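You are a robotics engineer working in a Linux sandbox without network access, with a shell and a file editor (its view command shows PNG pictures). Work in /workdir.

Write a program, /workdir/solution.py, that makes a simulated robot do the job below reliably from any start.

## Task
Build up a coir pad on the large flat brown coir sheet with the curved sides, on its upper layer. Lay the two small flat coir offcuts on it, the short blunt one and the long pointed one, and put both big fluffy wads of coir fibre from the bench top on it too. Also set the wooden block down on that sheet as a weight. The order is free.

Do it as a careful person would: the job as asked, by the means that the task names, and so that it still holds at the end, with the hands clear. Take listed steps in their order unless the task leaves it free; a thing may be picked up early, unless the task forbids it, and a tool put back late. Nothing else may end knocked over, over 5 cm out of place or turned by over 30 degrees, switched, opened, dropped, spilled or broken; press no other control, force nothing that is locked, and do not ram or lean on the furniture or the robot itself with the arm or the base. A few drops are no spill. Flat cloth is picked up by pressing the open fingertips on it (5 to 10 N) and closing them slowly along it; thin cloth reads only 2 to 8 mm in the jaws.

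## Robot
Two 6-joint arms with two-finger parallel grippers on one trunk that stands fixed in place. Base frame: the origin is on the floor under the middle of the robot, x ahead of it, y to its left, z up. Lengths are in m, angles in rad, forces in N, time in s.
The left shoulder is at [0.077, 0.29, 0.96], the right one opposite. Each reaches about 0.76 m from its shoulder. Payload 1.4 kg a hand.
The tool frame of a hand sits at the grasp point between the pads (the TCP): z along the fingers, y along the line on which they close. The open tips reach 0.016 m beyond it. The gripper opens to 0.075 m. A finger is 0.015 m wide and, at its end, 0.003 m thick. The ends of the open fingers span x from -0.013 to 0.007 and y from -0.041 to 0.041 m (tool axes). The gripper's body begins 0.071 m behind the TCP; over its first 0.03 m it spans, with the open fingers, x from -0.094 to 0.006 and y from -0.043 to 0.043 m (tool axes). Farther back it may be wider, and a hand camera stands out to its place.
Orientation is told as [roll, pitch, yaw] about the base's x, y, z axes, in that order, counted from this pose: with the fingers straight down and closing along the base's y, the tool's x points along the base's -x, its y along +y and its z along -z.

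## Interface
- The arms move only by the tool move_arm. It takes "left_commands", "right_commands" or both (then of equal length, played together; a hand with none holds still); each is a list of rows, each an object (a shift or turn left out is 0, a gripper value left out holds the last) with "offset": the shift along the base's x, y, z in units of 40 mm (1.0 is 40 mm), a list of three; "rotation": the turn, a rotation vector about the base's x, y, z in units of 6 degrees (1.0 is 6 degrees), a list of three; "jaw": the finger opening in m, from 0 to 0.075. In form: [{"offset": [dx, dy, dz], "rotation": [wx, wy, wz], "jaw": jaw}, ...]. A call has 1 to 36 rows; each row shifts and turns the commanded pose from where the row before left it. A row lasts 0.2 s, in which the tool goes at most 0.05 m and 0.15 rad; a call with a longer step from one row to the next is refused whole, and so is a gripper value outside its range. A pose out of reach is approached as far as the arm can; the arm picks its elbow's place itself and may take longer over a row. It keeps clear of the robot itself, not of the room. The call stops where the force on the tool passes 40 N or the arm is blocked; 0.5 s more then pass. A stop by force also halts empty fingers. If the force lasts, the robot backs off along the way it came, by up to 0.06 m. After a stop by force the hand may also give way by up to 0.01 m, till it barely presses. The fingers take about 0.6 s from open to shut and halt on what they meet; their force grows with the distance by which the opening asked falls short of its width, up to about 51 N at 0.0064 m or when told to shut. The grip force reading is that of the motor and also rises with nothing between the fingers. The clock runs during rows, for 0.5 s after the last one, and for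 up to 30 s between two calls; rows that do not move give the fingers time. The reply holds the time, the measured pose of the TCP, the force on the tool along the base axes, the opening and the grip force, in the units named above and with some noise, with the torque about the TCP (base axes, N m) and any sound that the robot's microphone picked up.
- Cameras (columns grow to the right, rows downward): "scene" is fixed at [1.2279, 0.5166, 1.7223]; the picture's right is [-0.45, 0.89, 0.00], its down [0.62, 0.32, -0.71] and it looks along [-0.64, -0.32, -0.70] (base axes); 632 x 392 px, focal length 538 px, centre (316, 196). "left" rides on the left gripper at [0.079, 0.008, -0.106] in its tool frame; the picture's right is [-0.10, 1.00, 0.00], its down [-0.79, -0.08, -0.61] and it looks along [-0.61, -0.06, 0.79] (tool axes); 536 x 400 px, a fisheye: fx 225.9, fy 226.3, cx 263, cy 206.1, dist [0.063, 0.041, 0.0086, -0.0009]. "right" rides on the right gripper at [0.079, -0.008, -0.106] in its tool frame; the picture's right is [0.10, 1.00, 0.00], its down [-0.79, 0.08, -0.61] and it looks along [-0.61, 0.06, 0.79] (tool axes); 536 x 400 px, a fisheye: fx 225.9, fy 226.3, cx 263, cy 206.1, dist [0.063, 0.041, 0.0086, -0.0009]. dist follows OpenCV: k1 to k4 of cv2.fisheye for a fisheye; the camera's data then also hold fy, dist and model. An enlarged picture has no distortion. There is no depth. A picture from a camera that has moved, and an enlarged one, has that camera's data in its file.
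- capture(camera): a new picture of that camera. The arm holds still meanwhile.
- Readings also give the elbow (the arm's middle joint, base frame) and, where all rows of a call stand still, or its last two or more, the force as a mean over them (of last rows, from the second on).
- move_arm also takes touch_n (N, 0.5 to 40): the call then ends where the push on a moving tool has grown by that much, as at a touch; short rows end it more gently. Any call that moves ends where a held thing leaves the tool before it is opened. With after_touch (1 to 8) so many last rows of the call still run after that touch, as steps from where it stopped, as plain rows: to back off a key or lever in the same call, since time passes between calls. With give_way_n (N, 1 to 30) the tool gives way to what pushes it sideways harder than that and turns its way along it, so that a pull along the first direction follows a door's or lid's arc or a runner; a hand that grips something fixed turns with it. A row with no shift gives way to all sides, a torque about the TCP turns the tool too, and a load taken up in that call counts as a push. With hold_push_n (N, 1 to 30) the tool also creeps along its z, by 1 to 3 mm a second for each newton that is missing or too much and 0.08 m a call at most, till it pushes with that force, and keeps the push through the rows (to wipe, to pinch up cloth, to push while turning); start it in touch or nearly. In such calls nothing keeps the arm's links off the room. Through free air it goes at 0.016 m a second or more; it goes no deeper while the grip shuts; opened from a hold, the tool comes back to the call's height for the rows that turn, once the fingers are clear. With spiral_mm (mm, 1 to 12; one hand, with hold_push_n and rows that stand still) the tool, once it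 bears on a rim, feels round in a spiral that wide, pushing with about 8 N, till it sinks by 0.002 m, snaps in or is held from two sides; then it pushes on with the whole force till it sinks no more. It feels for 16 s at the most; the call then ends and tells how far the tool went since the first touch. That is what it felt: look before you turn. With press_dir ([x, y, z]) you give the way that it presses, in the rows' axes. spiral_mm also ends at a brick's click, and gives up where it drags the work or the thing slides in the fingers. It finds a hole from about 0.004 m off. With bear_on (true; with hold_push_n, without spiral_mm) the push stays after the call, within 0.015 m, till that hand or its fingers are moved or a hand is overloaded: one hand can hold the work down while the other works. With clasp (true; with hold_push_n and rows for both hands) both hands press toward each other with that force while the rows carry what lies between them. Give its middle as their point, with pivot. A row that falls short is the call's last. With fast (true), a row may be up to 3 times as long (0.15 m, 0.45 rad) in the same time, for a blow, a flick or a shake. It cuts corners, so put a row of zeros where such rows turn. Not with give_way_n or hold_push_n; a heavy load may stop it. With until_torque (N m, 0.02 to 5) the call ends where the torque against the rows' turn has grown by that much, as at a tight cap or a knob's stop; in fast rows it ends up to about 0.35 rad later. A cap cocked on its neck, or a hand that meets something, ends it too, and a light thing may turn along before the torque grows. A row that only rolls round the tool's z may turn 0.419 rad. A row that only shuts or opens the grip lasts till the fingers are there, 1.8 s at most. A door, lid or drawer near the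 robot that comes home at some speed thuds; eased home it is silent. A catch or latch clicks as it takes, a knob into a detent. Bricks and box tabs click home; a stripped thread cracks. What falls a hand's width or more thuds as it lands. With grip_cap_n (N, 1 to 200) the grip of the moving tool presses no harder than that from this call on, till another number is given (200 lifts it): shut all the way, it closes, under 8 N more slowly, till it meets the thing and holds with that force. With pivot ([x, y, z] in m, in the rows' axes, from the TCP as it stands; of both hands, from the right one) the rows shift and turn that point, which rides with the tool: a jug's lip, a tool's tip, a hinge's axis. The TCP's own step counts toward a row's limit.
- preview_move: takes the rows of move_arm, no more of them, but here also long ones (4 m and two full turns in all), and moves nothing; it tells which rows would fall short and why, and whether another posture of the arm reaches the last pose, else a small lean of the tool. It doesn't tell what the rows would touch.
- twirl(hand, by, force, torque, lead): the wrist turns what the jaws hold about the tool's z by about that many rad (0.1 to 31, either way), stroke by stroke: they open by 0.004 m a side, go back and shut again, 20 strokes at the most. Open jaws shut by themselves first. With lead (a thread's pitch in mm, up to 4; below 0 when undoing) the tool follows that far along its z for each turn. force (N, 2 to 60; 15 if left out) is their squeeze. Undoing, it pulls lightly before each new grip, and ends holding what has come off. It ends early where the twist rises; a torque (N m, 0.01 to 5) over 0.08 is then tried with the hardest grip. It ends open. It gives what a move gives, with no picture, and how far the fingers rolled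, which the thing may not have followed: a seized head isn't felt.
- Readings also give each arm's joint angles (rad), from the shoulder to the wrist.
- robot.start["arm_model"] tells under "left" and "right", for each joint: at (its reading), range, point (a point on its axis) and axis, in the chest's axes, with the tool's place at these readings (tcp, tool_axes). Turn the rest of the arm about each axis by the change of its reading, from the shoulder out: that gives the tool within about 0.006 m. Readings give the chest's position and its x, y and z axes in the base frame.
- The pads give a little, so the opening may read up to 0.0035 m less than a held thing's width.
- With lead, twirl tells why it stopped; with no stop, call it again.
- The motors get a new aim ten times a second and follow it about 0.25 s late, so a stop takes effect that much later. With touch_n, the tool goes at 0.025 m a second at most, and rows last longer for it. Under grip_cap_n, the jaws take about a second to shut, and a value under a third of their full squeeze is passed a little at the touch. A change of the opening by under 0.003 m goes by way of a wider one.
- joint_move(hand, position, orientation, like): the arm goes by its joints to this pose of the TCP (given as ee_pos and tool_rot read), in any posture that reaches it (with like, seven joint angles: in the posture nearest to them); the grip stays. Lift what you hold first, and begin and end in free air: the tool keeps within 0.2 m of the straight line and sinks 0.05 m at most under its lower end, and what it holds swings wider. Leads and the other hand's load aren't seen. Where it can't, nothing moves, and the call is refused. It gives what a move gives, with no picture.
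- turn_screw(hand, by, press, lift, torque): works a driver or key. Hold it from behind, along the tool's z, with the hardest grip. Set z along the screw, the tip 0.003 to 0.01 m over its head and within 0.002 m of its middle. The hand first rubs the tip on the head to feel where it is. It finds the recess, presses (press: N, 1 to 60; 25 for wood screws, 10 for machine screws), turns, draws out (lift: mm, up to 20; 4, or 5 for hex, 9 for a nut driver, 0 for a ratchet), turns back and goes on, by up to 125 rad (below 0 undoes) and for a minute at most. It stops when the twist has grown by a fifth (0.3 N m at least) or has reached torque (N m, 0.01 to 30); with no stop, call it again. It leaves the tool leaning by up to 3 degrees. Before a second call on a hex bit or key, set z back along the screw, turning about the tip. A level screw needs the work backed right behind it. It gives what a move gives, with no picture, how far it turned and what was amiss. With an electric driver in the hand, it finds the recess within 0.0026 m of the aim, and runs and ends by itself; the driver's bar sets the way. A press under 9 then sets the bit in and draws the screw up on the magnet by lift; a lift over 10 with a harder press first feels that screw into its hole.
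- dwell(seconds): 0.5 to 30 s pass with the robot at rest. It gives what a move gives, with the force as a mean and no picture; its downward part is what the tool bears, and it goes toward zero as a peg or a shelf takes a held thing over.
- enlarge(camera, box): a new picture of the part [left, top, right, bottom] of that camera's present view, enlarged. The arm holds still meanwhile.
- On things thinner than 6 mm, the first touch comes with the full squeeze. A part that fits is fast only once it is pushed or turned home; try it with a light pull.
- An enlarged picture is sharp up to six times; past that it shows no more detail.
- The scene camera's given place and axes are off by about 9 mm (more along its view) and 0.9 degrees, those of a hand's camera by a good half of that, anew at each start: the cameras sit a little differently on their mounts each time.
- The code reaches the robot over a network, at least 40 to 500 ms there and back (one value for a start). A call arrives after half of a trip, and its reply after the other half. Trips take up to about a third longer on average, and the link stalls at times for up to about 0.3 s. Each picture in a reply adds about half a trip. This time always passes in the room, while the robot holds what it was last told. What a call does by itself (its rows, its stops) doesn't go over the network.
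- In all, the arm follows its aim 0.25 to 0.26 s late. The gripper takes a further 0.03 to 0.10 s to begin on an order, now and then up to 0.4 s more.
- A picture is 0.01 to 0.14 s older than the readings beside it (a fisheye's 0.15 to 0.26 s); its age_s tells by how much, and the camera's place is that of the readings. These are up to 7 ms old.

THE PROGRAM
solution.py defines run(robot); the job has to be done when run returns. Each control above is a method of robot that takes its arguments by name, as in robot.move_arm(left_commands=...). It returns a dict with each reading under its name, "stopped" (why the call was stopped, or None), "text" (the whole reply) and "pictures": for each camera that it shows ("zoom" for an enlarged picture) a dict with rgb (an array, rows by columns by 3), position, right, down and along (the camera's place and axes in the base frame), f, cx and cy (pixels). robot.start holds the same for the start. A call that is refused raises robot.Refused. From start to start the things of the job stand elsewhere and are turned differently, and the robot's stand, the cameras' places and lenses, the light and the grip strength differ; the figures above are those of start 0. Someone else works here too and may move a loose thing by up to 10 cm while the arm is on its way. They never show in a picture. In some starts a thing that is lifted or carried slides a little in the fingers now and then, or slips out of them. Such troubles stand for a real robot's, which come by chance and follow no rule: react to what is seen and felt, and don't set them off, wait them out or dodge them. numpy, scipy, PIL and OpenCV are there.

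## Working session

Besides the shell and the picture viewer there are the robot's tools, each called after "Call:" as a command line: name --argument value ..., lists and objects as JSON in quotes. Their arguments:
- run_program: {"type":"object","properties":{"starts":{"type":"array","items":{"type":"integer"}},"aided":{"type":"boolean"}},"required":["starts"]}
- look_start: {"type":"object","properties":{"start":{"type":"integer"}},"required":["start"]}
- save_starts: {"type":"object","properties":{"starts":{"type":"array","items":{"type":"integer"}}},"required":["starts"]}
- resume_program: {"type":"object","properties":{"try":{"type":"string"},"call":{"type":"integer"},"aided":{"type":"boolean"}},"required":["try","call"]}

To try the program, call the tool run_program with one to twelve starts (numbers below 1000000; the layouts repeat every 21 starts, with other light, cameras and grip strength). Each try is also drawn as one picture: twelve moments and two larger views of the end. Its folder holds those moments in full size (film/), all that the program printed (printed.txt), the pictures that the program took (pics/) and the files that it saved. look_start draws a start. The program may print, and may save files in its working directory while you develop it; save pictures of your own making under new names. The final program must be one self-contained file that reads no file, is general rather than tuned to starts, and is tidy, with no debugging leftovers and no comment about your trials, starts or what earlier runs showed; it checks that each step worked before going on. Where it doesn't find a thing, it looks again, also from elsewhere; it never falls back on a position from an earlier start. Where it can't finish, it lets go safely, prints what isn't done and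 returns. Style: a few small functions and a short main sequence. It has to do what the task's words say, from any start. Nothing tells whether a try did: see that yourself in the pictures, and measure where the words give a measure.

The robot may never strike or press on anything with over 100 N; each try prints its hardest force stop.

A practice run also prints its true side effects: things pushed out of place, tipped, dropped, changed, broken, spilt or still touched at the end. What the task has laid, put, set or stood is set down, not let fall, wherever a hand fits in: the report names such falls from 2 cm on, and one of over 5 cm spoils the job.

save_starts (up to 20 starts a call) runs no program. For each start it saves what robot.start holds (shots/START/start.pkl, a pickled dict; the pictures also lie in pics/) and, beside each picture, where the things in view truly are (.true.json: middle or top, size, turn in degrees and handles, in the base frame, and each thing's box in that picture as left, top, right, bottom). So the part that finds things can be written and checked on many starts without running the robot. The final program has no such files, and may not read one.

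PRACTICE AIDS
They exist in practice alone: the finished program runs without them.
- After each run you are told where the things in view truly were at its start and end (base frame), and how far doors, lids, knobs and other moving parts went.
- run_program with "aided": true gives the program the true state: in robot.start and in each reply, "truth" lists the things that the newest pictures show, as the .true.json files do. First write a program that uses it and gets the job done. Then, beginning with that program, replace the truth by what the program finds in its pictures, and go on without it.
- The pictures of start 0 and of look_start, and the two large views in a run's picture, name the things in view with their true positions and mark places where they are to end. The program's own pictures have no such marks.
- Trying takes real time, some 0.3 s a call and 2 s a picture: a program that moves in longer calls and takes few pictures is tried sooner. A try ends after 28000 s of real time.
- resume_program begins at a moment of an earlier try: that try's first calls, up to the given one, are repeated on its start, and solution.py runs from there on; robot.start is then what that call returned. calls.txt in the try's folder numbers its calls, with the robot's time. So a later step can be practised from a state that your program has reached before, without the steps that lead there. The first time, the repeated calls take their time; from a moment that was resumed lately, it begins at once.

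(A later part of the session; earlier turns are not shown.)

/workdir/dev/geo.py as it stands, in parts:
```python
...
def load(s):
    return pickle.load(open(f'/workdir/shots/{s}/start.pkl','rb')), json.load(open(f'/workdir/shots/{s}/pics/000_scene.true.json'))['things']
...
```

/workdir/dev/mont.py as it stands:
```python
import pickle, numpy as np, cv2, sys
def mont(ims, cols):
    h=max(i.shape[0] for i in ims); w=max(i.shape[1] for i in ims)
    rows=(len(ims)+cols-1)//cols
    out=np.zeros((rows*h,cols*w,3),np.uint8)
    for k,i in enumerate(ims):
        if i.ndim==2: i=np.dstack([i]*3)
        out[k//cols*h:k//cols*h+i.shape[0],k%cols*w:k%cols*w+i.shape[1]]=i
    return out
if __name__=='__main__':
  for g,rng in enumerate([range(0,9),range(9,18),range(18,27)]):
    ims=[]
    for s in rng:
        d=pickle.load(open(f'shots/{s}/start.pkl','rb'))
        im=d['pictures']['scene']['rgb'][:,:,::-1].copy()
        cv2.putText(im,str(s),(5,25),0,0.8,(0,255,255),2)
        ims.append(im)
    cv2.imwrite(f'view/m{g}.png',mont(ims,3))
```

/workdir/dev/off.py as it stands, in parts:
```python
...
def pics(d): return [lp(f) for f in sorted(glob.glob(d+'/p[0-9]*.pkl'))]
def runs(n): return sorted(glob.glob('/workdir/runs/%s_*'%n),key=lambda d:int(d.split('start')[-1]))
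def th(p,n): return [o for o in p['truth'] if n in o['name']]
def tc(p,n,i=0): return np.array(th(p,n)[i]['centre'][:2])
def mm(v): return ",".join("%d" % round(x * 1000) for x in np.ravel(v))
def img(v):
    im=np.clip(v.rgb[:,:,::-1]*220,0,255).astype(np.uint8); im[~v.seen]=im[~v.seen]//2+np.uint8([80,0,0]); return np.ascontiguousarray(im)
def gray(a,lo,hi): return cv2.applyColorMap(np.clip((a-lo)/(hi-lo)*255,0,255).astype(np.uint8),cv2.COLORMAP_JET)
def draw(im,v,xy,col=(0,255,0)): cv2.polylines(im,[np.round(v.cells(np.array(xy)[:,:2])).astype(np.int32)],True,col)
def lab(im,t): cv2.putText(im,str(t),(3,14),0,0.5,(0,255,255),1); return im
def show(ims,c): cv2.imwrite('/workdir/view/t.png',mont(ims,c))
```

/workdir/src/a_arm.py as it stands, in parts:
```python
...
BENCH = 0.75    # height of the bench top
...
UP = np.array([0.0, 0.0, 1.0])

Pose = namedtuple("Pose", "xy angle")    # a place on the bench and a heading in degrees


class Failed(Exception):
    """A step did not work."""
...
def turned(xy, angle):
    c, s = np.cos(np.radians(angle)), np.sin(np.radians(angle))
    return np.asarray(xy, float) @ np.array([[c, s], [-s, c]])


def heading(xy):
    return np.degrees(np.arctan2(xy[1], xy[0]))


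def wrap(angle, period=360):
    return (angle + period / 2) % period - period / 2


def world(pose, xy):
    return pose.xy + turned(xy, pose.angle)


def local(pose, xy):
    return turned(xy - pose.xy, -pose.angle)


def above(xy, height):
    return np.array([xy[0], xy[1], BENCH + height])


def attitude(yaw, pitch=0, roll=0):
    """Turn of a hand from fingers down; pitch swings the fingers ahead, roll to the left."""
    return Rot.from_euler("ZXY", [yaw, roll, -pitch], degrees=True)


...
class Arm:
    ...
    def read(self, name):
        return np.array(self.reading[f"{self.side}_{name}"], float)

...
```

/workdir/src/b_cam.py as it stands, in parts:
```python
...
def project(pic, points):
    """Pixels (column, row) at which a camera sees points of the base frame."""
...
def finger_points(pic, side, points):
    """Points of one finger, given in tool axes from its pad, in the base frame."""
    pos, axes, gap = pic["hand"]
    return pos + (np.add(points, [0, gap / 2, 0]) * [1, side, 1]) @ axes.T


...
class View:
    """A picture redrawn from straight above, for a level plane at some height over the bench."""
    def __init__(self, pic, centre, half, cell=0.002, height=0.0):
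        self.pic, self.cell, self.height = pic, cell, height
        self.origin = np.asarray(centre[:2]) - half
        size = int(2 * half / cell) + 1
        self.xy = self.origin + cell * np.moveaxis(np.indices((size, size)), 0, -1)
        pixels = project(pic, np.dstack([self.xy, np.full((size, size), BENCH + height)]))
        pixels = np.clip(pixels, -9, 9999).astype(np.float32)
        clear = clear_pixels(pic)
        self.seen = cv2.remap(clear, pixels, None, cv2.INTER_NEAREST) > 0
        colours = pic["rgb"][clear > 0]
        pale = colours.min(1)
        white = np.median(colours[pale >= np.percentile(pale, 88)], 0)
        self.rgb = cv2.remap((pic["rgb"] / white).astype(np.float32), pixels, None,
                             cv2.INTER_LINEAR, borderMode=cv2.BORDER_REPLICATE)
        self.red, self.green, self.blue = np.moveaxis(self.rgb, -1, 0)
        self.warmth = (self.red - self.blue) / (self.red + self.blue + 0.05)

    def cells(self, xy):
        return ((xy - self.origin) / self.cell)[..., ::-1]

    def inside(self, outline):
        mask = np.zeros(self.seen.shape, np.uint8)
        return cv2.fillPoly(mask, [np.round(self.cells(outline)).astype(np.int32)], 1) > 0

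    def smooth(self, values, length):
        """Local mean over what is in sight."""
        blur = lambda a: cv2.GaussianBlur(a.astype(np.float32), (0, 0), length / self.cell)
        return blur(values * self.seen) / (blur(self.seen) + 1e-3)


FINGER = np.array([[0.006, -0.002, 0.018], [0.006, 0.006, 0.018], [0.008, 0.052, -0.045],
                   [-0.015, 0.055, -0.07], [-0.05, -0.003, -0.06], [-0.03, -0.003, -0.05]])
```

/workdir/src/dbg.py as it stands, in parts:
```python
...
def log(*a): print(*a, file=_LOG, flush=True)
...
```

View /workdir/view/t.png

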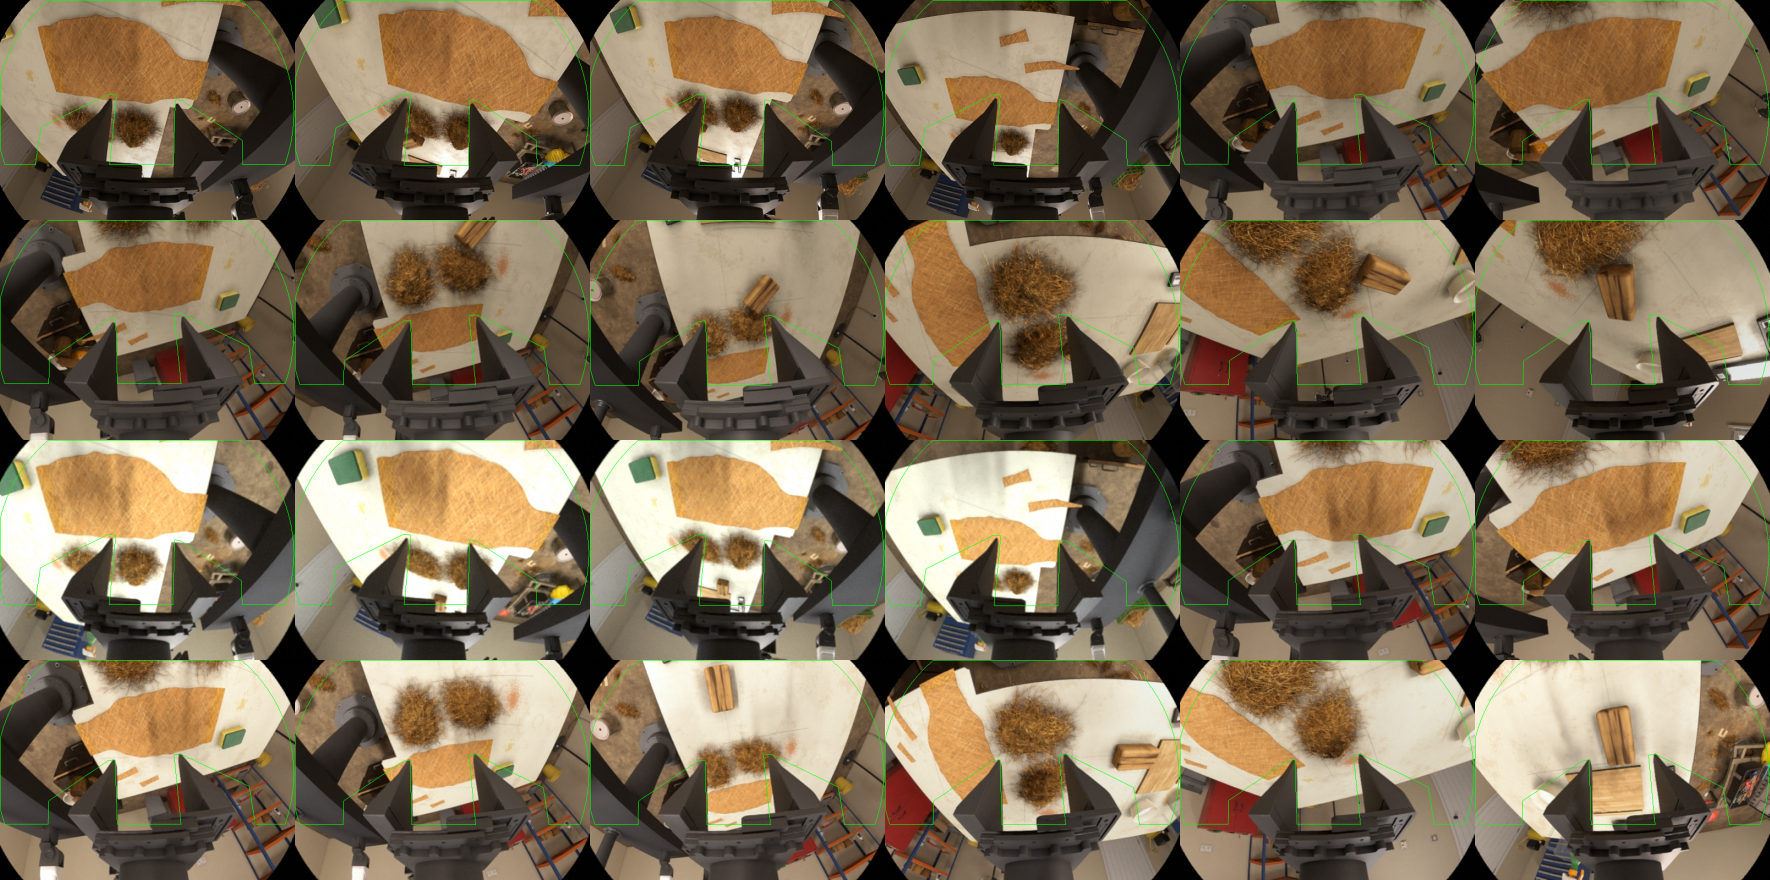

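```bash
cd /workdir/src; grep -B1 REACH ../runs/018_start7/log.txt | cut -c1-150; python - <<'EOF'
s=open('b_cam.py').read()
i=s.index('\n\nFINGER =')
s=s[:i]+'''

def fingertip_pixels(pics):
    """The two fingertips: the topmost points of what stays dark in all the pictures."""
    light = np.max([pic["rgb"][..., 0] / np.percentile(pic["rgb"][..., 0], 90) for pic in pics], 0)
    dark = ndimage.binary_opening(ndimage.gaussian_filter(light, 0.7) < 0.58, np.ones((3, 2)))
    tips = []
    for side in (-1, 1):
        col, row = project(pics[0], finger_points(pics[0], side, FINGERTIP)).astype(int)
        parts, _ = ndimage.label(dark[row - 30:row + 45, col - 35:col + 35])
        finger = np.bincount(parts[-1], minlength=2)[1:].argmax() + 1
        rows, cols = np.nonzero(parts == finger)
        if not len(rows) or rows[0] == 0:
            raise Failed("the fingertips are not to be seen")
        tips.append([col - 35 + cols[rows <= rows[0] + 2].mean(), row - 30 + rows[0]])
    return np.array(tips)


def mount_error(pics):
    """How far a hand's camera sits from its given place, judged by the fingertips."""
    pic, seen = pics[0], fingertip_pixels(pics)
    tips = np.array([finger_points(pic, side, FINGERTIP) for side in (-1, 1)])

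    def misfit(shift):
        return np.append(project(pic, tips - pic["hand"][1] @ shift) - seen, shift / 0.003)

    return optimize.least_squares(misfit, np.zeros(3), x_scale=0.003).x


def bench_normal(first, second, centre):
    """The bench's normal as two pictures of the sheet's grain show it, or None."""
    sift, found = cv2.SIFT_create(contrastThreshold=0.006), []
    for pic in (first, second):
        view = View(pic, centre, 0.22, 0.001)
        grey = np.clip(128 * view.green / (view.smooth(view.green, 0.01) + 0.01), 0, 255)
        flat = ndimage.binary_erosion(view.seen & (view.warmth > 0.2) & (view.red > 0.5), iterations=3)
        points, marks = sift.detectAndCompute(grey.astype(np.uint8), flat.astype(np.uint8))
        if len(points) < 30:
            return None
        rays = [above(view.origin + np.array(p.pt[::-1]) * view.cell, 0) - pic["position"] for p in points]
        found.append((np.array([ray[:2] / ray[2] for ray in rays]), marks))
    pairs = [(a.queryIdx, a.trainIdx) for a, b in cv2.BFMatcher().knnMatch(found[0][1], found[1][1], 2)
             if a.distance < 0.8 * b.distance]
    if len(pairs) < 30:
        return None
    a, b = np.transpose(pairs)
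    homography, good = cv2.findHomography(found[0][0][a], found[1][0][b], cv2.RANSAC, 0.004)
    if homography is None or good.sum() < 25:
        return None
    normal = max(cv2.decomposeHomographyMat(homography, np.eye(3))[3], key=lambda n: n[2, 0]).ravel()
    return normal if normal[2] > 0.98 else None


'''
open('b_cam.py','w').write(s)
s=open('a_arm.py').read()
s=s.replace('''
Pose = named''','''FINGERTIP = np.array([0.002, 0.0015, 0.016])    # in tool axes, from the finger's pad
FINGER = np.array([[0.005, -0.002, 0.018], [0.005, 0.005, 0.018], [-0.008, 0.048, -0.05],
                   [-0.02, 0.05, -0.07], [-0.05, -0.003, -0.06], [-0.03, -0.003, -0.05]])

Pose = named''')
open('a_arm.py','w').write(s)
EOF
cd ../dev; cat >> off.py <<'EOF'
def bear(p): return heading(p['hand'][0][:2]-[0.06,0.3 if p['side']=='left' else -0.3])
def fix(p,sag,mount):
    q=dict(p); pos,ax,g=p['hand']; T=Rot.from_rotvec(attitude(bear(p)).apply(sag)); ax=T.as_matrix()@ax
    q['position']=pos+T.apply(p['position']-pos)+ax@mount
    for k in('right','down','along'): q[k]=T.apply(p[k])
    q['hand']=pos,ax,g; return q
EOF
python - <<'EOF'
from off import *
import os
M=[];ims=[]
for d in runs('018'):
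    P=pics(d); c=tc(P[0],'ply'); out=[]
    for sub,allp in ((P[0:4],P[:4]),(P[4:7],P[4:])):
        m=mount_error(sub); M.append(m); s=[]
        for i,j in ((0,1),(0,2),(1,2)):
            n=bench_normal(sub[i],sub[j],c)
            s.append(np.full(3,np.nan) if n is None else attitude(-bear(sub[i])).apply(np.cross(n,UP)))
        print(d[-3:],sub[0]['side'][0],mm(m),np.degrees(np.array(s)[:,:2]).round(1).tolist())
        out+=[fix(p,s[0],m) for p in allp]
    os.makedirs(d.replace('018','c18'),exist_ok=True)
    for k,q in enumerate(out):
        q=dict(q); q['rgb']=cv2.imencode('.png',q['rgb'])[1]; pickle.dump(q,open(d.replace('018','c18')+'/p%03d.pkl'%(k+1),'wb'))
    for k in (3,6,7):
        v=View(out[k],c+[0.02,[-0.08,0,0.15][(3,6,7).index(k)]],0.26,0.0018); im=img(v)
        for o in out[k]['truth']:
            if 'corners' in o: draw(im,v,o['corners'])
        ims.append(lab(im,d[-2:]))
print(np.mean(M,0)*1000,np.std(M,0)*1000)
show(ims,6)
EOF
```

```text
picture 9 _picture2<look<run
l _play2<move<travel 14 t 37.9 521,286,967 [-58.    7.9   0.1] F [5.1, -0.4, 2.1] M [0.0, 0.07, -0.07] g 0.075 0.1  REACH
l _play2<move<travel 9 t 38.9 515,274,956 [-51.8   7.    0.2] F [1.7, 0.3, 1.0] M [0.01, 0.03, -0.05] g 0.075 0.0  REACH
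l _play2<move<travel 8 t 39.9 508,256,948 [-41.8   6.3  -0.3] F [-4.8, 1.4, -0.8] M [0.02, -0.02, -0.01] g 0.075 0.0  REACH
rt1 r -2,0,5 [[-1.5, -1.2], [-0.4, -2.6], [-0.7, -1.0]]
rt1 l -2,-1,3 [[-0.0, -4.4], [0.4, -5.6], [0.3, -4.8]]
rt4 r 1,2,-3 [[1.4, 1.6], [1.5, 1.8], [1.6, 2.0]]
rt4 l 2,-4,3 [[-0.8, -2.6], [-1.9, -5.9], [-1.3, -3.0]]
rt7 r -1,2,2 [[-0.1, -0.2], [0.2, -0.4], [0.1, -0.2]]
rt7 l -5,-3,5 [[1.8, -0.5], [2.0, -1.3], [1.6, -0.5]]
rt9 r -1,-1,-2 [[1.0, -2.0], [1.1, -1.7], [0.7, -1.7]]
rt9 l -3,0,-1 [[3.2, 4.0], [2.4, 5.2], [3.8, 4.2]]
t19 r 0,2,-2 [[0.2, -3.4], [0.1, -1.5], [0.6, -2.7]]
t19 l -6,-3,-1 [[-1.5, 3.7], [-0.5, 4.7], [-0.4, 3.6]]
t22 r -1,1,-6 [[-1.8, -1.6], [-1.2, -1.7], [-0.8, -1.0]]
t22 l -3,1,2 [[0.3, -4.6], [0.9, -4.4], [0.8, -3.7]]
t26 r 4,2,2 [[-1.5, 0.2], [-1.6, 0.0], [-1.3, 0.3]]
t26 l 1,-2,7 [[-0.0, -0.5], [0.7, 0.7], [0.9, -0.6]]
t33 r -6,4,2 [[-2.1, 0.9], [-2.6, 0.9], [-2.1, 0.8]]
t33 l 0,6,6 [[-0.2, 3.2], [0.9, 2.3], [2.8, 3.2]]
[-1.408  0.44   1.352] [2.74  2.633 3.36 ]
```

View /workdir/view/t.png

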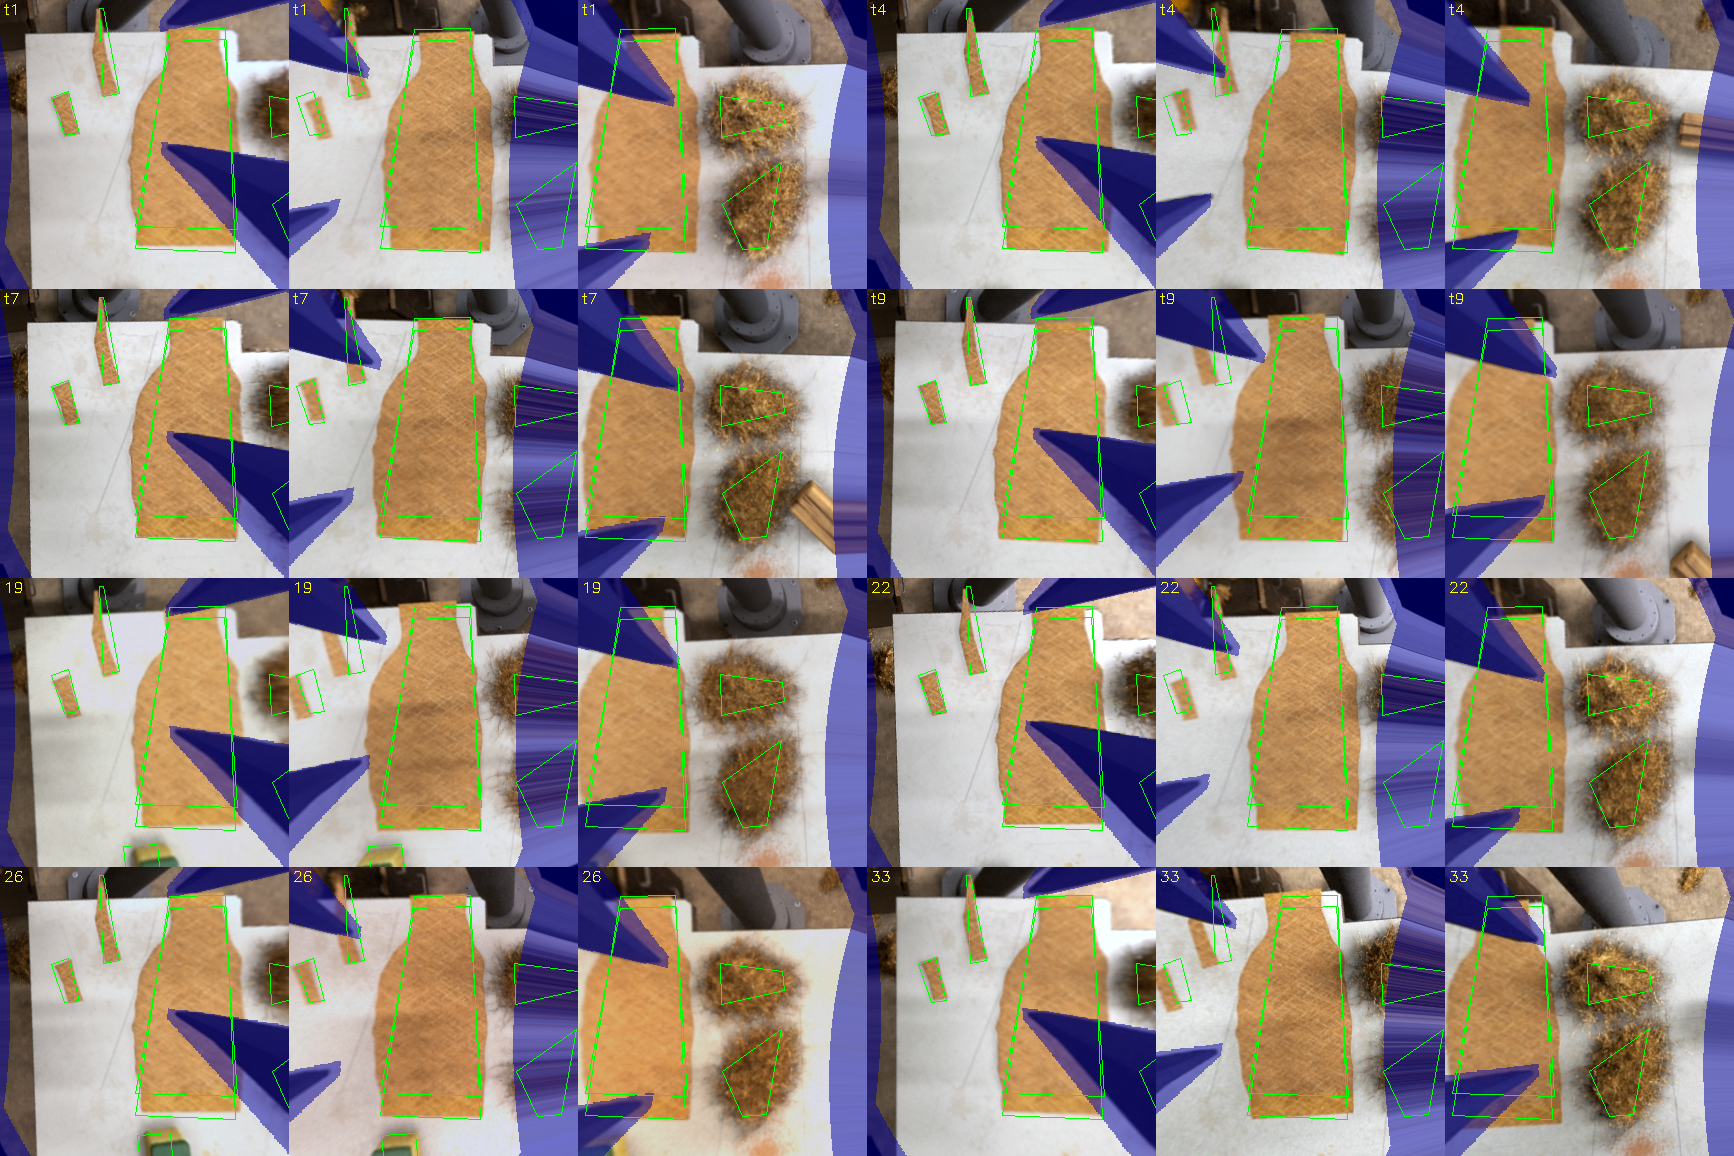

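```bash
cd /workdir/dev; cat > pnp.py <<'EOF'
from off import *
sift=cv2.SIFT_create(contrastThreshold=0.006)
def feats(p,c):
    v=View(p,c,0.24,0.001); g=np.clip(128*v.green/(v.smooth(v.green,0.01)+0.01),0,255).astype(np.uint8)
    m=ndimage.binary_erosion(v.seen&(v.warmth>0.2)&(v.red>0.5),iterations=3)
    k,d=sift.detectAndCompute(g,m.astype(np.uint8))
    return np.array([v.origin+np.array(q.pt[::-1])*v.cell for q in k]),d
ref=pics(runs('c18')[2])[0]; c0=tc(ref,'ply'); RX,RD=feats(ref,c0); RX=RX-c0
def err(p):
    c=tc(p,'ply'); X,D=feats(p,c)
    if len(X)<20: return
    m=np.array([(a.queryIdx,a.trainIdx) for a,b in cv2.BFMatcher().knnMatch(D,RD,2) if a.distance<0.8*b.distance])
    if len(m)<20: return
    H,i=cv2.findHomography(X[m[:,0]],RX[m[:,1]],cv2.RANSAC,0.0015); m=m[i.ravel()>0]
    d=np.c_[X[m[:,0]],np.full(len(m),BENCH)]-p['position']; pos=p['hand'][0]
    def f(x):
        R=Rot.from_rotvec(x[:3]); o=pos+x[3:]+R.apply(p['position']-pos); e=R.apply(d)
        return (o[:2]+e[:,:2]*(BENCH-o[2])/e[:,2:]-c-RX[m[:,1]]).ravel()*1000
    x=optimize.least_squares(f,np.zeros(6),x_scale=.01).x
    return len(m),x
if __name__=='__main__':
  for k in (0,3,4,7):
    d=runs('018')[k]; P=pics(d); mo={'right':mount_error(P[:4]),'left':mount_error(P[4:7])}
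    for p in P[4:11]:
        if not th(p,'ply'): continue
        r=err(fix(p,np.zeros(3),mo[p['side']]))
        if r:
            A=attitude(-bear(p)); z=p['hand'][1][:,2]
            print(d[-3:],p['side'][0],'az %4.0f lean %2.0f'%(bear(p),np.degrees(np.arccos(-z[2]))),r[0],np.degrees(A.apply(r[1][:3])).round(1),mm(A.apply(r[1][3:])))
EOF
python pnp.py
```

```text
rt1 l az  -46 lean 12 442 [ 0.2 -4.9 -0.2] 0,-6,3
rt1 l az  -39 lean 24 478 [ 0.2 -4.7 -0.5] -2,-5,7
rt1 l az  -43 lean 17 304 [ 0.1 -4.9 -0.2] -1,-6,5
rt1 l az  -21 lean 12 41 [ 0.  -5.3 -0.3] -8,-3,5
rt1 l az   -0 lean 10 11 [-2.7 -4.2 -0.6] -4,17,-4
rt1 l az  -25 lean  0 209 [ 1.3 -4.8 -0.1] -6,-2,1
rt1 l az  -18 lean 18 143 [ 1.2 -5.1 -0.1] -10,1,5
rt9 l az  -50 lean 19 309 [ 3.5  3.8 -0.5] -12,18,-5
rt9 l az  -43 lean 26 367 [ 3.4  3.8 -0.6] -12,16,-8
rt9 l az  -46 lean 20 195 [ 3.5  3.8 -0.6] -12,17,-6
rt9 l az  -27 lean 12 27 [ 3.2  4.6 -1.5] -3,15,3
rt9 l az  -31 lean  1 201 [ 2.5  4.2 -1.4] -11,11,1
rt9 l az  -22 lean 21 106 [ 3.1  4.1 -0.7] -14,10,-5
t19 l az  -43 lean 15 354 [-1.3  3.3 -1.9] -9,19,-8
t19 l az  -36 lean 27 379 [-0.3  3.3 -2.6] -7,19,-10
t19 l az  -39 lean 19 270 [-0.9  3.4 -2.2] -7,18,-8
t19 l az  -20 lean 15 43 [-1.2  2.8 -2.1] -5,12,-6
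t19 l az    0 lean 13 9 [-1.4  2.7 -1.9] -5,12,1
t19 l az  -23 lean  4 134 [-3.   2.8 -1.6] -10,11,2
t19 l az  -16 lean 26 107 [-0.9  3.1 -2.7] -12,14,-6
t33 l az  -51 lean  7 408 [ 0.2  2.8 -4.2] -7,17,-3
t33 l az  -42 lean 17 298 [ 1.2  3.  -4.5] -6,15,-5
t33 l az  -47 lean 15 175 [ 0.8  2.8 -4.3] -7,16,-5
t33 l az  -24 lean  8 24 [-0.1  3.3 -5. ] 2,12,-3
t33 l az    0 lean  8 9 [-0.2  2.  -4.6] -3,8,-2
t33 l az  -28 lean  1 130 [-1.2  2.8 -4.3] -8,9,2
t33 l az  -20 lean 12 98 [ 0.2  2.9 -4.6] -9,11,-1
```

```bash
cd /workdir/dev; python - <<'EOF'
from off import *
import geo
ref=pics(runs('c18')[2])[2]; c0=tc(ref,'ply')
v=View(ref,c0,0.25,0.001); m=ndimage.binary_opening((v.warmth>0.2)&(v.red>0.6),iterations=4)
cs,_=cv2.findContours(m.astype(np.uint8),cv2.RETR_EXTERNAL,cv2.CHAIN_APPROX_NONE); c=max(cs,key=cv2.contourArea)
print(((cv2.approxPolyDP(c,3.5,True)[:,0,::-1]*0.001+v.origin-c0)*1000).round().astype(int).tolist())
def tex(v):
    g=np.log(v.red+0.08); g=cv2.GaussianBlur(g,(0,0),0.7)
    gx,gy=np.gradient(g); S=lambda a:v.smooth(a,0.006)
    a,b,c=S(gx*gx),S(gy*gy),S(gx*gy)
    return np.sqrt(np.maximum((a+b)/2-np.hypot((a-b)/2,c),0))
ims=[]
L=[(pics(runs('c18')[k])[j]) for k,j in ((1,7),(2,10),(4,7),(6,9))]
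for s in (4,28,19,22):
    d,t=geo.load(s); p=d['pictures']['scene']; p['truth']=t; L.append(p)
for p in L:
    v=View(p,tc(p,'ply')+[0.05,0.22],0.28,0.002,0.02)
    ims+=[img(v),gray(v.warmth,0,0.7),gray(v.smooth(v.red,0.003),0,1.1),gray(tex(v),0,0.08)]
show([cv2.resize(i,None,fx=.78,fy=.78,interpolation=cv2.INTER_AREA) for i in ims],8)
EOF
```

```text
[[-189, 63], [-184, -31], [-180, -35], [-119, -34], [-78, -69], [-40, -90], [60, -104], [74, -99], [140, -100], [167, -91], [206, -92], [212, -86], [215, 86], [211, 90], [141, 96], [92, 94], [60, 100], [-31, 92], [-68, 95], [-103, 74], [-152, 62], [-185, 67]]
```

View /workdir/view/t.png

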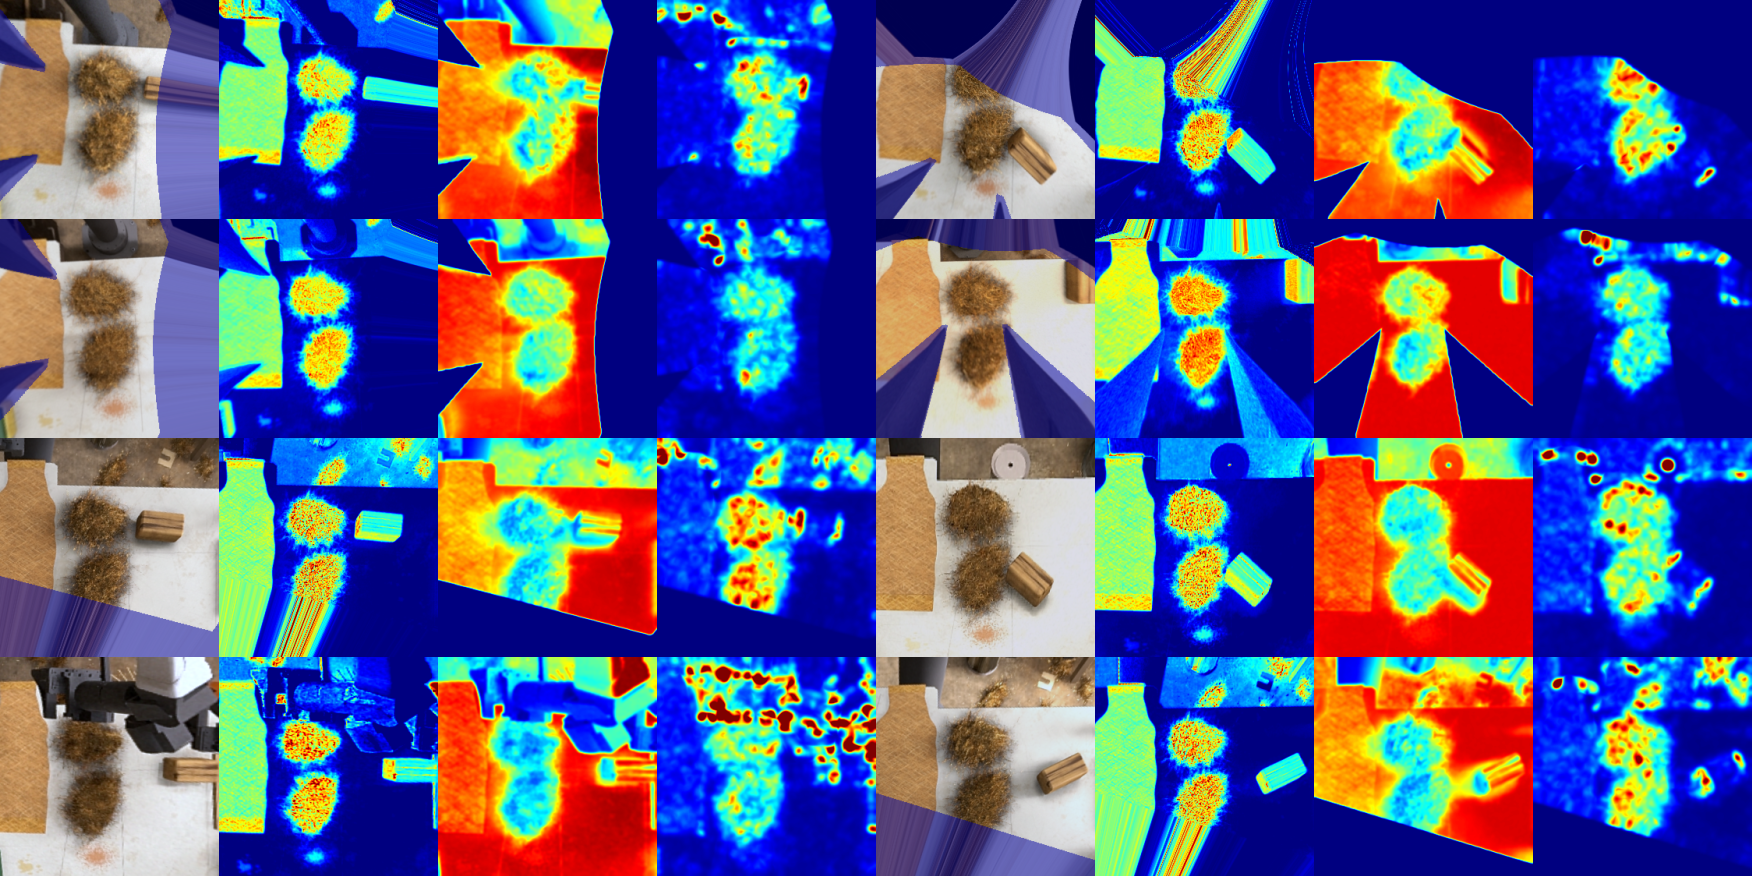

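```bash
cd /workdir/src; python - <<'EOF'
s=open('b_cam.py').read()
i=s.index('def bench_normal')
s=s[:i]+'''def grain_matches(pics, centre):
    """Places in the sheet's grain that two pictures both show, as each of them sees them."""
    sift, places, marks = cv2.SIFT_create(contrastThreshold=0.006), [], []
    for pic in pics:
        view = View(pic, centre, 0.22, 0.001)
        grey = np.clip(128 * view.green / (view.smooth(view.green, 0.01) + 0.01), 0, 255)
        coir = ndimage.binary_erosion(view.seen & (view.warmth > 0.2) & (view.red > 0.5), iterations=3)
        points, found = sift.detectAndCompute(grey.astype(np.uint8), coir.astype(np.uint8))
        if len(points) < 30:
            raise Failed("the sheet's grain is not to be seen")
        places.append(view.origin + view.cell * np.array([p.pt[::-1] for p in points]))
        marks.append(found)
    pairs = np.array([(places[0][a.queryIdx], places[1][a.trainIdx])
                      for a, b in cv2.BFMatcher().knnMatch(*marks, 2) if a.distance < 0.8 * b.distance])
    if len(pairs) >= 25:
        pairs = pairs[cv2.findHomography(pairs[:, 0], pairs[:, 1], cv2.RANSAC, 0.0012)[1].ravel() > 0]
    if len(pairs) < 25:
        raise Failed("the pictures of the sheet do not match")
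    return pairs[:, 0], pairs[:, 1]


def wrist_error(pics, centre):
    """The turn of the hand about its TCP that makes two pictures of the sheet agree."""
    places = grain_matches(pics, centre)

    def landing(pic, seen, turn, shift):
        pos, turn = pic["hand"][0], Rot.from_rotvec(turn)
        eye = pos + shift + turn.apply(pic["position"] - pos)
        rays = turn.apply(np.insert(seen, 2, BENCH, 1) - pic["position"])
        return eye[:2] + rays[:, :2] * (BENCH - eye[2]) / rays[:, 2:]

    def misfit(x):
        turn, play, shift, lift = x[:3] * 0.1, x[3:6] * 0.01, x[6:9] * 0.002, UP * x[9] * 0.005
        first = landing(pics[0], places[0], turn - play, lift - shift)
        second = landing(pics[1], places[1], turn + play, lift + shift)
        return np.append((first - second) / 0.0005, x)

    return optimize.least_squares(misfit, np.zeros(10), loss="soft_l1").x[:3] * 0.1


'''
s=s.replace('''        self.warmth = (self.red - self.blue) / (self.red + self.blue + 0.05)
''','''        self.warmth = (self.red - self.blue) / (self.red + self.blue + 0.05)
        self.brown = np.clip((self.warmth - 0.17) / 0.1, -1, 1) * self.seen
        self.bare = self.seen & (self.warmth < 0.17) & (self.blue > 0.35)
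''')
s=s.replace('''    def smooth(self''','''    def sample(self, values, xy):
        return ndimage.map_coordinates(values, ((xy - self.origin) / self.cell).T, order=1)

    def grown(self, mask, length):
        """A mask widened by a length, or narrowed if that is negative."""
        if length < 0:
            return ~self.grown(~mask, -length)
        return cv2.distanceTransform((~mask).astype(np.uint8), cv2.DIST_L2, 5) * self.cell <= length

    def patches(self, mask, least, most):
        """The connected parts of a mask whose area lies in a range."""
        parts, _ = ndimage.label(mask)
        areas = np.bincount(parts.ravel()) * self.cell**2
        return [parts == n for n, area in enumerate(areas) if n and least < area < most]

    def smooth(self''')
open('b_cam.py','w').write(s)
s=open('a_arm.py').read()
s=s.replace('''
Pose = named''','''SHEET = np.array([[-189, 65], [-186, -35], [-119, -34], [-78, -69], [-40, -90], [60, -103], [140, -100],
                  [209, -93], [214, 88], [141, 96], [60, 98], [-68, 93], [-103, 74], [-152, 62]]) / 1000
BLOCK = np.array([0.11, 0.058, 0.04])
CORNERS = np.array([[-0.5, 0.5], [-0.5, -0.5], [0.5, -0.5], [0.5, 0.5]])

Pose = named''')
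s=s.replace('''heading in degrees
''','''heading in degrees
Patch = namedtuple("Patch", "xy angle points")    # a pose with the points of a shape in its own axes
''')
open('a_arm.py','w').write(s)
EOF
cat > c_find.py <<'EOF'
# ---------------------------------------------------------------- finding things

def best_match(view, score, outline, band):
    """The pose at which an outline has most score inside and least around it, and by how much."""
    half = int((np.linalg.norm(outline, axis=1).max() + band) / view.cell) + 1
    best = -np.inf, None
    for angle in range(-180, 180, 6):
        shape = np.zeros((2 * half + 1, 2 * half + 1), np.uint8)
        corners = np.round(turned(outline, angle)[:, ::-1] / view.cell + half).astype(np.int32)
        shape = cv2.fillPoly(shape, [corners], 1) > 0
        ring = view.grown(shape, band) & ~shape
        fit = cv2.filter2D(score.astype(np.float32), -1, shape / shape.sum() - ring / ring.sum(),
                           borderType=cv2.BORDER_CONSTANT)
        if fit.max() > best[0]:
            best = fit.max(), Pose(view.xy.reshape(-1, 2)[fit.argmax()], angle)
    return best


def fit_edges(view, outline_of, start, steps):
    """The parameters that lay an anticlockwise outline on the edges of something brown."""
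    def misfit(x, brown, width):
        corners = outline_of(start + x * steps)
        sides = np.roll(corners, -1, 0) - corners
        lengths = np.linalg.norm(sides, axis=1) + 1e-9
        points = corners + np.linspace(0.05, 0.95, 10)[:, None, None] * sides
        inward = turned(sides, 90) / lengths[:, None] * width
        inner, outer = (view.sample(brown, (points + way).reshape(-1, 2)) for way in (inward, -inward))
        return np.average((outer - inner).reshape(10, -1).mean(0), weights=lengths)

    x = np.zeros(len(start))
    for width in (0.006, 0.002):
        brown = cv2.GaussianBlur(view.brown, (0, 0), width / view.cell)
        simplex = x + np.vstack([0 * x, np.eye(len(x))]) * width / 0.006
        x = optimize.minimize(misfit, x, (brown, width), "Nelder-Mead",
                              options={"initial_simplex": simplex, "xatol": 0.02}).x
    return start + x * steps


def find_sheet(pic, near, half):
    """The sheet's pose (headed to its broad end) and the scale at which it appears, or None."""
    view = View(pic, near, half, 0.005)
    quality, pose = best_match(view, view.brown, SHEET, 0.015)
    if quality < 1.0:
        return None
    x = fit_edges(View(pic, pose.xy, 0.28), lambda x: world(Pose(x[:2], x[2]), SHEET * x[3]),
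                  np.array([*pose.xy, pose.angle, 1]), [0.006, 0.006, 3, 0.03])
    return Pose(x[:2], x[2]), x[3]


def patch_of(points):
    centre = points.mean(0)
    pose = Pose(centre, wrap(heading(np.linalg.eigh(np.cov(points.T))[1][:, 1]), 180))
    return Patch(*pose, local(pose, points))


def reversed_patch(patch):
    return Patch(patch.xy, wrap(patch.angle + 180), -patch.points)


def find_offcuts(pic, near, half):
    """Narrow coir-coloured strips on the bare bench, each headed to its broader end."""
    view = View(pic, near, half, 0.001 if half < 0.2 else 0.002)
    enclosed = view.grown(view.grown(view.bare | ~view.seen, 0.024), -0.023)
    coir = view.seen & (view.smooth(view.warmth, 0.001) > 0.19) & (view.red > 0.3)
    strips = []
    for mask in view.patches(view.grown(view.grown(coir & enclosed, -0.003), 0.003), 0.0008, 0.005):
        strip = patch_of(view.xy[mask])
        length, width = np.ptp(strip.points, axis=0)
        hue = np.median((view.red - view.green)[mask] / ((view.red - view.blue)[mask] + 1e-6))
        ring = view.grown(mask, 0.012) & ~view.grown(mask, 0.005)
        if (0.3 < hue < 0.62 and np.median(view.warmth[mask]) > 0.26 and 0.018 < width < 0.05
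                and length > 0.04 and view.bare[ring].mean() > 0.4 + 0.3 * view.seen[ring].all()):
            strips.append(strip if np.mean(strip.points[:, 0]**3) < 0 else reversed_patch(strip))
    return strips


def fluffy(view):
    """Mask of loose fibre: dark brown, and grainy in every direction."""
    down, across = np.gradient(cv2.GaussianBlur(np.log(view.red + 0.08), (0, 0), 0.7))
    a, b, c = (view.smooth(v, 0.006) for v in (down * down, across * across, down * across))
    grain = np.sqrt(np.maximum((a + b) / 2 - np.hypot((a - b) / 2, c), 0))
    grain /= view.smooth(view.red, 0.006) + 0.2
    warm = view.seen & (view.smooth(view.warmth, 0.003) > 0.27)
    strongest = view.smooth(grain * warm, 0.025)[view.grown(view.seen, -0.02)].max(initial=0)
    fibre = ndimage.binary_fill_holes(warm & (grain > np.clip(0.5 * strongest, 0.02, 0.04)))
    return view.grown(view.grown(fibre, -0.02), 0.02)


def bench_top(view):
    """Mask of the bench top with all that lies on it."""
    pale = view.patches(view.grown(view.bare & (view.warmth < 0.1), -0.006), 0.008, 9)
    if not pale:
        return np.zeros_like(view.seen)
    return view.inside(cv2.convexHull(view.xy[np.any(pale, 0)].astype(np.float32))[:, 0])


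def find_wads(pic, near, half):
    """The big wads on the bench top; two that touch are told apart."""
    view = View(pic, near, half, 0.002, 0.02)
    bench, wads = bench_top(view), []
    for mask in view.patches(fluffy(view), 0.006, 0.04):
        if bench[mask].mean() < 0.6:
            continue
        points = view.xy[mask]
        if len(points) * view.cell**2 < 0.022:
            wads.append(patch_of(points))
            continue
        along = patch_of(points).points[:, 0]
        counts, cuts = np.histogram(along, 12, tuple(np.percentile(along, [30, 70])))
        beyond = along > cuts[counts.argmin()]
        wads += [patch_of(points[beyond]), patch_of(points[~beyond])]
    return wads


def find_block(pic, near, half, sheet):
    """The pose of the wooden block beside the sheet, or None."""
    view = View(pic, near, half, 0.002, BLOCK[2] / 2)
    other = fluffy(view) | view.inside(world(sheet, SHEET)) | ~view.grown(bench_top(view), 0.04)
    quality, pose = best_match(view, view.brown * ~other, CORNERS * (BLOCK[:2] + 0.006), 0.02)
    if quality < 1.25:
        return None
    eye = np.array(pic["position"])

    def silhouette(x):
        foot = world(Pose(x[:2], x[2]), CORNERS * BLOCK[:2]) - eye[:2]
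        drop = eye[2] - BENCH
        corners = np.vstack([eye[:2] + foot * (drop - view.height) / (drop - z) for z in (0, BLOCK[2])])
        return corners[cv2.convexHull(corners.astype(np.float32), returnPoints=False).ravel()]

    x = fit_edges(view, silhouette, np.array([*pose.xy, pose.angle]), [0.005, 0.005, 5])
    return Pose(x[:2], x[2])


EOF
cd ../dev; cat > ev.py <<'EOF'
from off import *
import geo,time
WC=[np.array([[.014,.068],[-.021,.066],[-.036,-.047],[.039,-.045]]),np.array([[.072,-.025],[.069,.018],[-.084,.045],[-.008,-.062]])]
def near(p,n,xy):
    o=min(th(p,n),key=lambda o:np.linalg.norm(xy-o['centre'][:2]),default=None)
    return '?' if o is None else mm(xy-o['centre'][:2])
def report(p,what='sowb',half=0.5):
    c=tc(p,'ply') if th(p,'ply') else np.array([0.47,-0.08]); sh=Pose(c,0); s=''
    if 's' in what:
        r=find_sheet(p,[0.5,0],0.5); s+='S none ' if r is None else 'S %s %.1f %.3f '%(mm(r[0].xy-c),r[0].angle,r[1])
    if 'o' in what: s+='O '+' '.join('[%s %.0f %s]'%(near(p,'offcut',o.xy),o.angle,mm(np.ptp(o.points,axis=0))) for o in find_offcuts(p,c,half))
    if 'w' in what: s+=' W '+' '.join('[%s %.0f %s]'%(near(p,'wad',o.xy),o.angle,mm(np.ptp(o.points,axis=0))) for o in find_wads(p,c,half))
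    if 'b' in what:
        b=find_block(p,c+[0.05,0.3],0.4,sh); s+=' B none' if b is None else ' B %s %.0f'%(near(p,'block',b.xy),wrap(b.angle-th(p,'block')[0]['yaw'],180) if th(p,'block') else 99)
    return s
EOF
cat > recal.py <<'EOF'
from ev import *
for d in runs('018'):
    P=pics(d); c=tc(P[0],'ply'); out=[]
    for sub,allp in ((P[0:2],P[:4]),(P[4:6],P[4:])):
        m=mount_error(sub); sub=[fix(p,np.zeros(3),m) for p in sub]
        s=attitude(-(bear(sub[0])+bear(sub[1]))/2).apply(wrist_error(sub,c))
        print(d[-3:],sub[0]['side'][0],mm(m),np.degrees(s).round(1),end=' | ')
        out+=[fix(p,s,m) for p in allp]
    print()
    for k,q in enumerate(out):
        q=dict(q); q['rgb']=cv2.imencode('.png',q['rgb'])[1]; pickle.dump(q,open(d.replace('018','c18')+'/p%03d.pkl'%(k+1),'wb'))
    print('   ',report(out[2],'s'),report(out[3],'o'),report(out[6],'s'),report(out[7],'w'),report(out[8],'b'),report(out[11],'b'))
EOF
time python recal.py
```

```text
rt1 r -2,0,5 [-0.9 -1.3 -4.5] | rt1 l -2,-1,3 [-0.  -4.5  4.9] | 
    S 1,-2 -3.7 1.002  O [29,4 8 113,29] [-3,-2 -166 75,30] [233,396 78 66,24] S 3,14 5.3 0.990   W [6,2 64 120,115] [-14,25 -16 162,112]  B -7,10 5  B -1,5 6
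rt4 r 1,2,-3 [ 1.5  1.7 -6.4] | rt4 l 2,-4,3 [-0.7 -3.1  6.8] | 
    S 0,5 -6.5 1.011  O [29,10 5 116,30] [-6,1 -169 76,29] S 6,5 2.7 0.992   W [14,-12 40 114,85] [-3,0 -2 147,90]  B 4,2 4  B -2,-3 5
rt7 r -1,2,2 [ 0.1 -0.3 -5.9] | rt7 l -5,-3,5 [ 1.3 -0.5  4.5] | 
    S 4,-3 -5.9 1.009  O [-123,149 137 79,44] [19,5 3 146,33] [-4,-4 -169 75,31] [247,389 73 74,20] S 0,0 1.7 1.004   W [4,3 79 134,112] [-10,5 -16 159,113]  B 0,2 2  B -8,5 1
rt9 r -1,-1,-2 [ 1.  -1.7 -2.3] | rt9 l -3,0,-1 [3.2 4.  4.1] | 
    S -1,-2 -4.3 1.003  O [14,3 4 152,32] [-4,-3 -167 75,28] S 2,-17 4.7 1.027   W [4,-3 90 140,104] [-12,9 -14 162,115]  B -5,30 7  B 19,19 5
t19 r 0,2,-2 [ 0.9 -2.9 -8.3] | t19 l -6,-3,-1 [-1.1  3.5  6.2] | 
    S 7,-8 -6.1 0.995  O [33,6 5 115,28] [-2,-2 -169 73,28] [257,379 80 117,46] S 5,-10 8.3 1.036   W [3,-1 -88 143,106] [-13,20 -13 165,113]  B -17,2 10  B -3,10 9
t22 r -1,1,-6 [-1.1 -1.5 -5.3] | t22 l -3,1,2 [ 0.1 -4.3  5.2] | 
    S 3,-2 -4.1 0.995  O [-109,153 -52 72,20] [24,4 5 130,31] [-66,-77 -6 79,27] [-3,-2 -167 75,30] S 4,13 6.1 0.987   W [6,4 76 126,114] [-14,26 -14 160,111]  B -8,8 7  B 0,4 7
t26 r 4,2,2 [-1.4  0.  -1.8] | t26 l 1,-2,7 [ 0.5 -0.7  5.2] | 
    S -1,3 -0.5 1.005  O [19,4 9 142,31] [0,4 -163 75,30] [208,398 82 89,25] S 3,-1 5.5 1.014   W   B -10,-14 6  B 4,2 6
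t33 r 15,-5,-11 [-2.1  0.6 -2.4] | t33 l 0,6,6 [0.3 3.3 6. ] | 
    S 6,-15 -3.0 1.039  O [18,-12 4 158,33] [4,-19 -166 77,30] S 0,-8 10.5 1.023   W [5,-9 76 137,121] [-16,23 -9 166,118]  B -18,5 12  B -3,11 12
real	0m18.300s
user	0m18.818s
sys	0m1.050s
```

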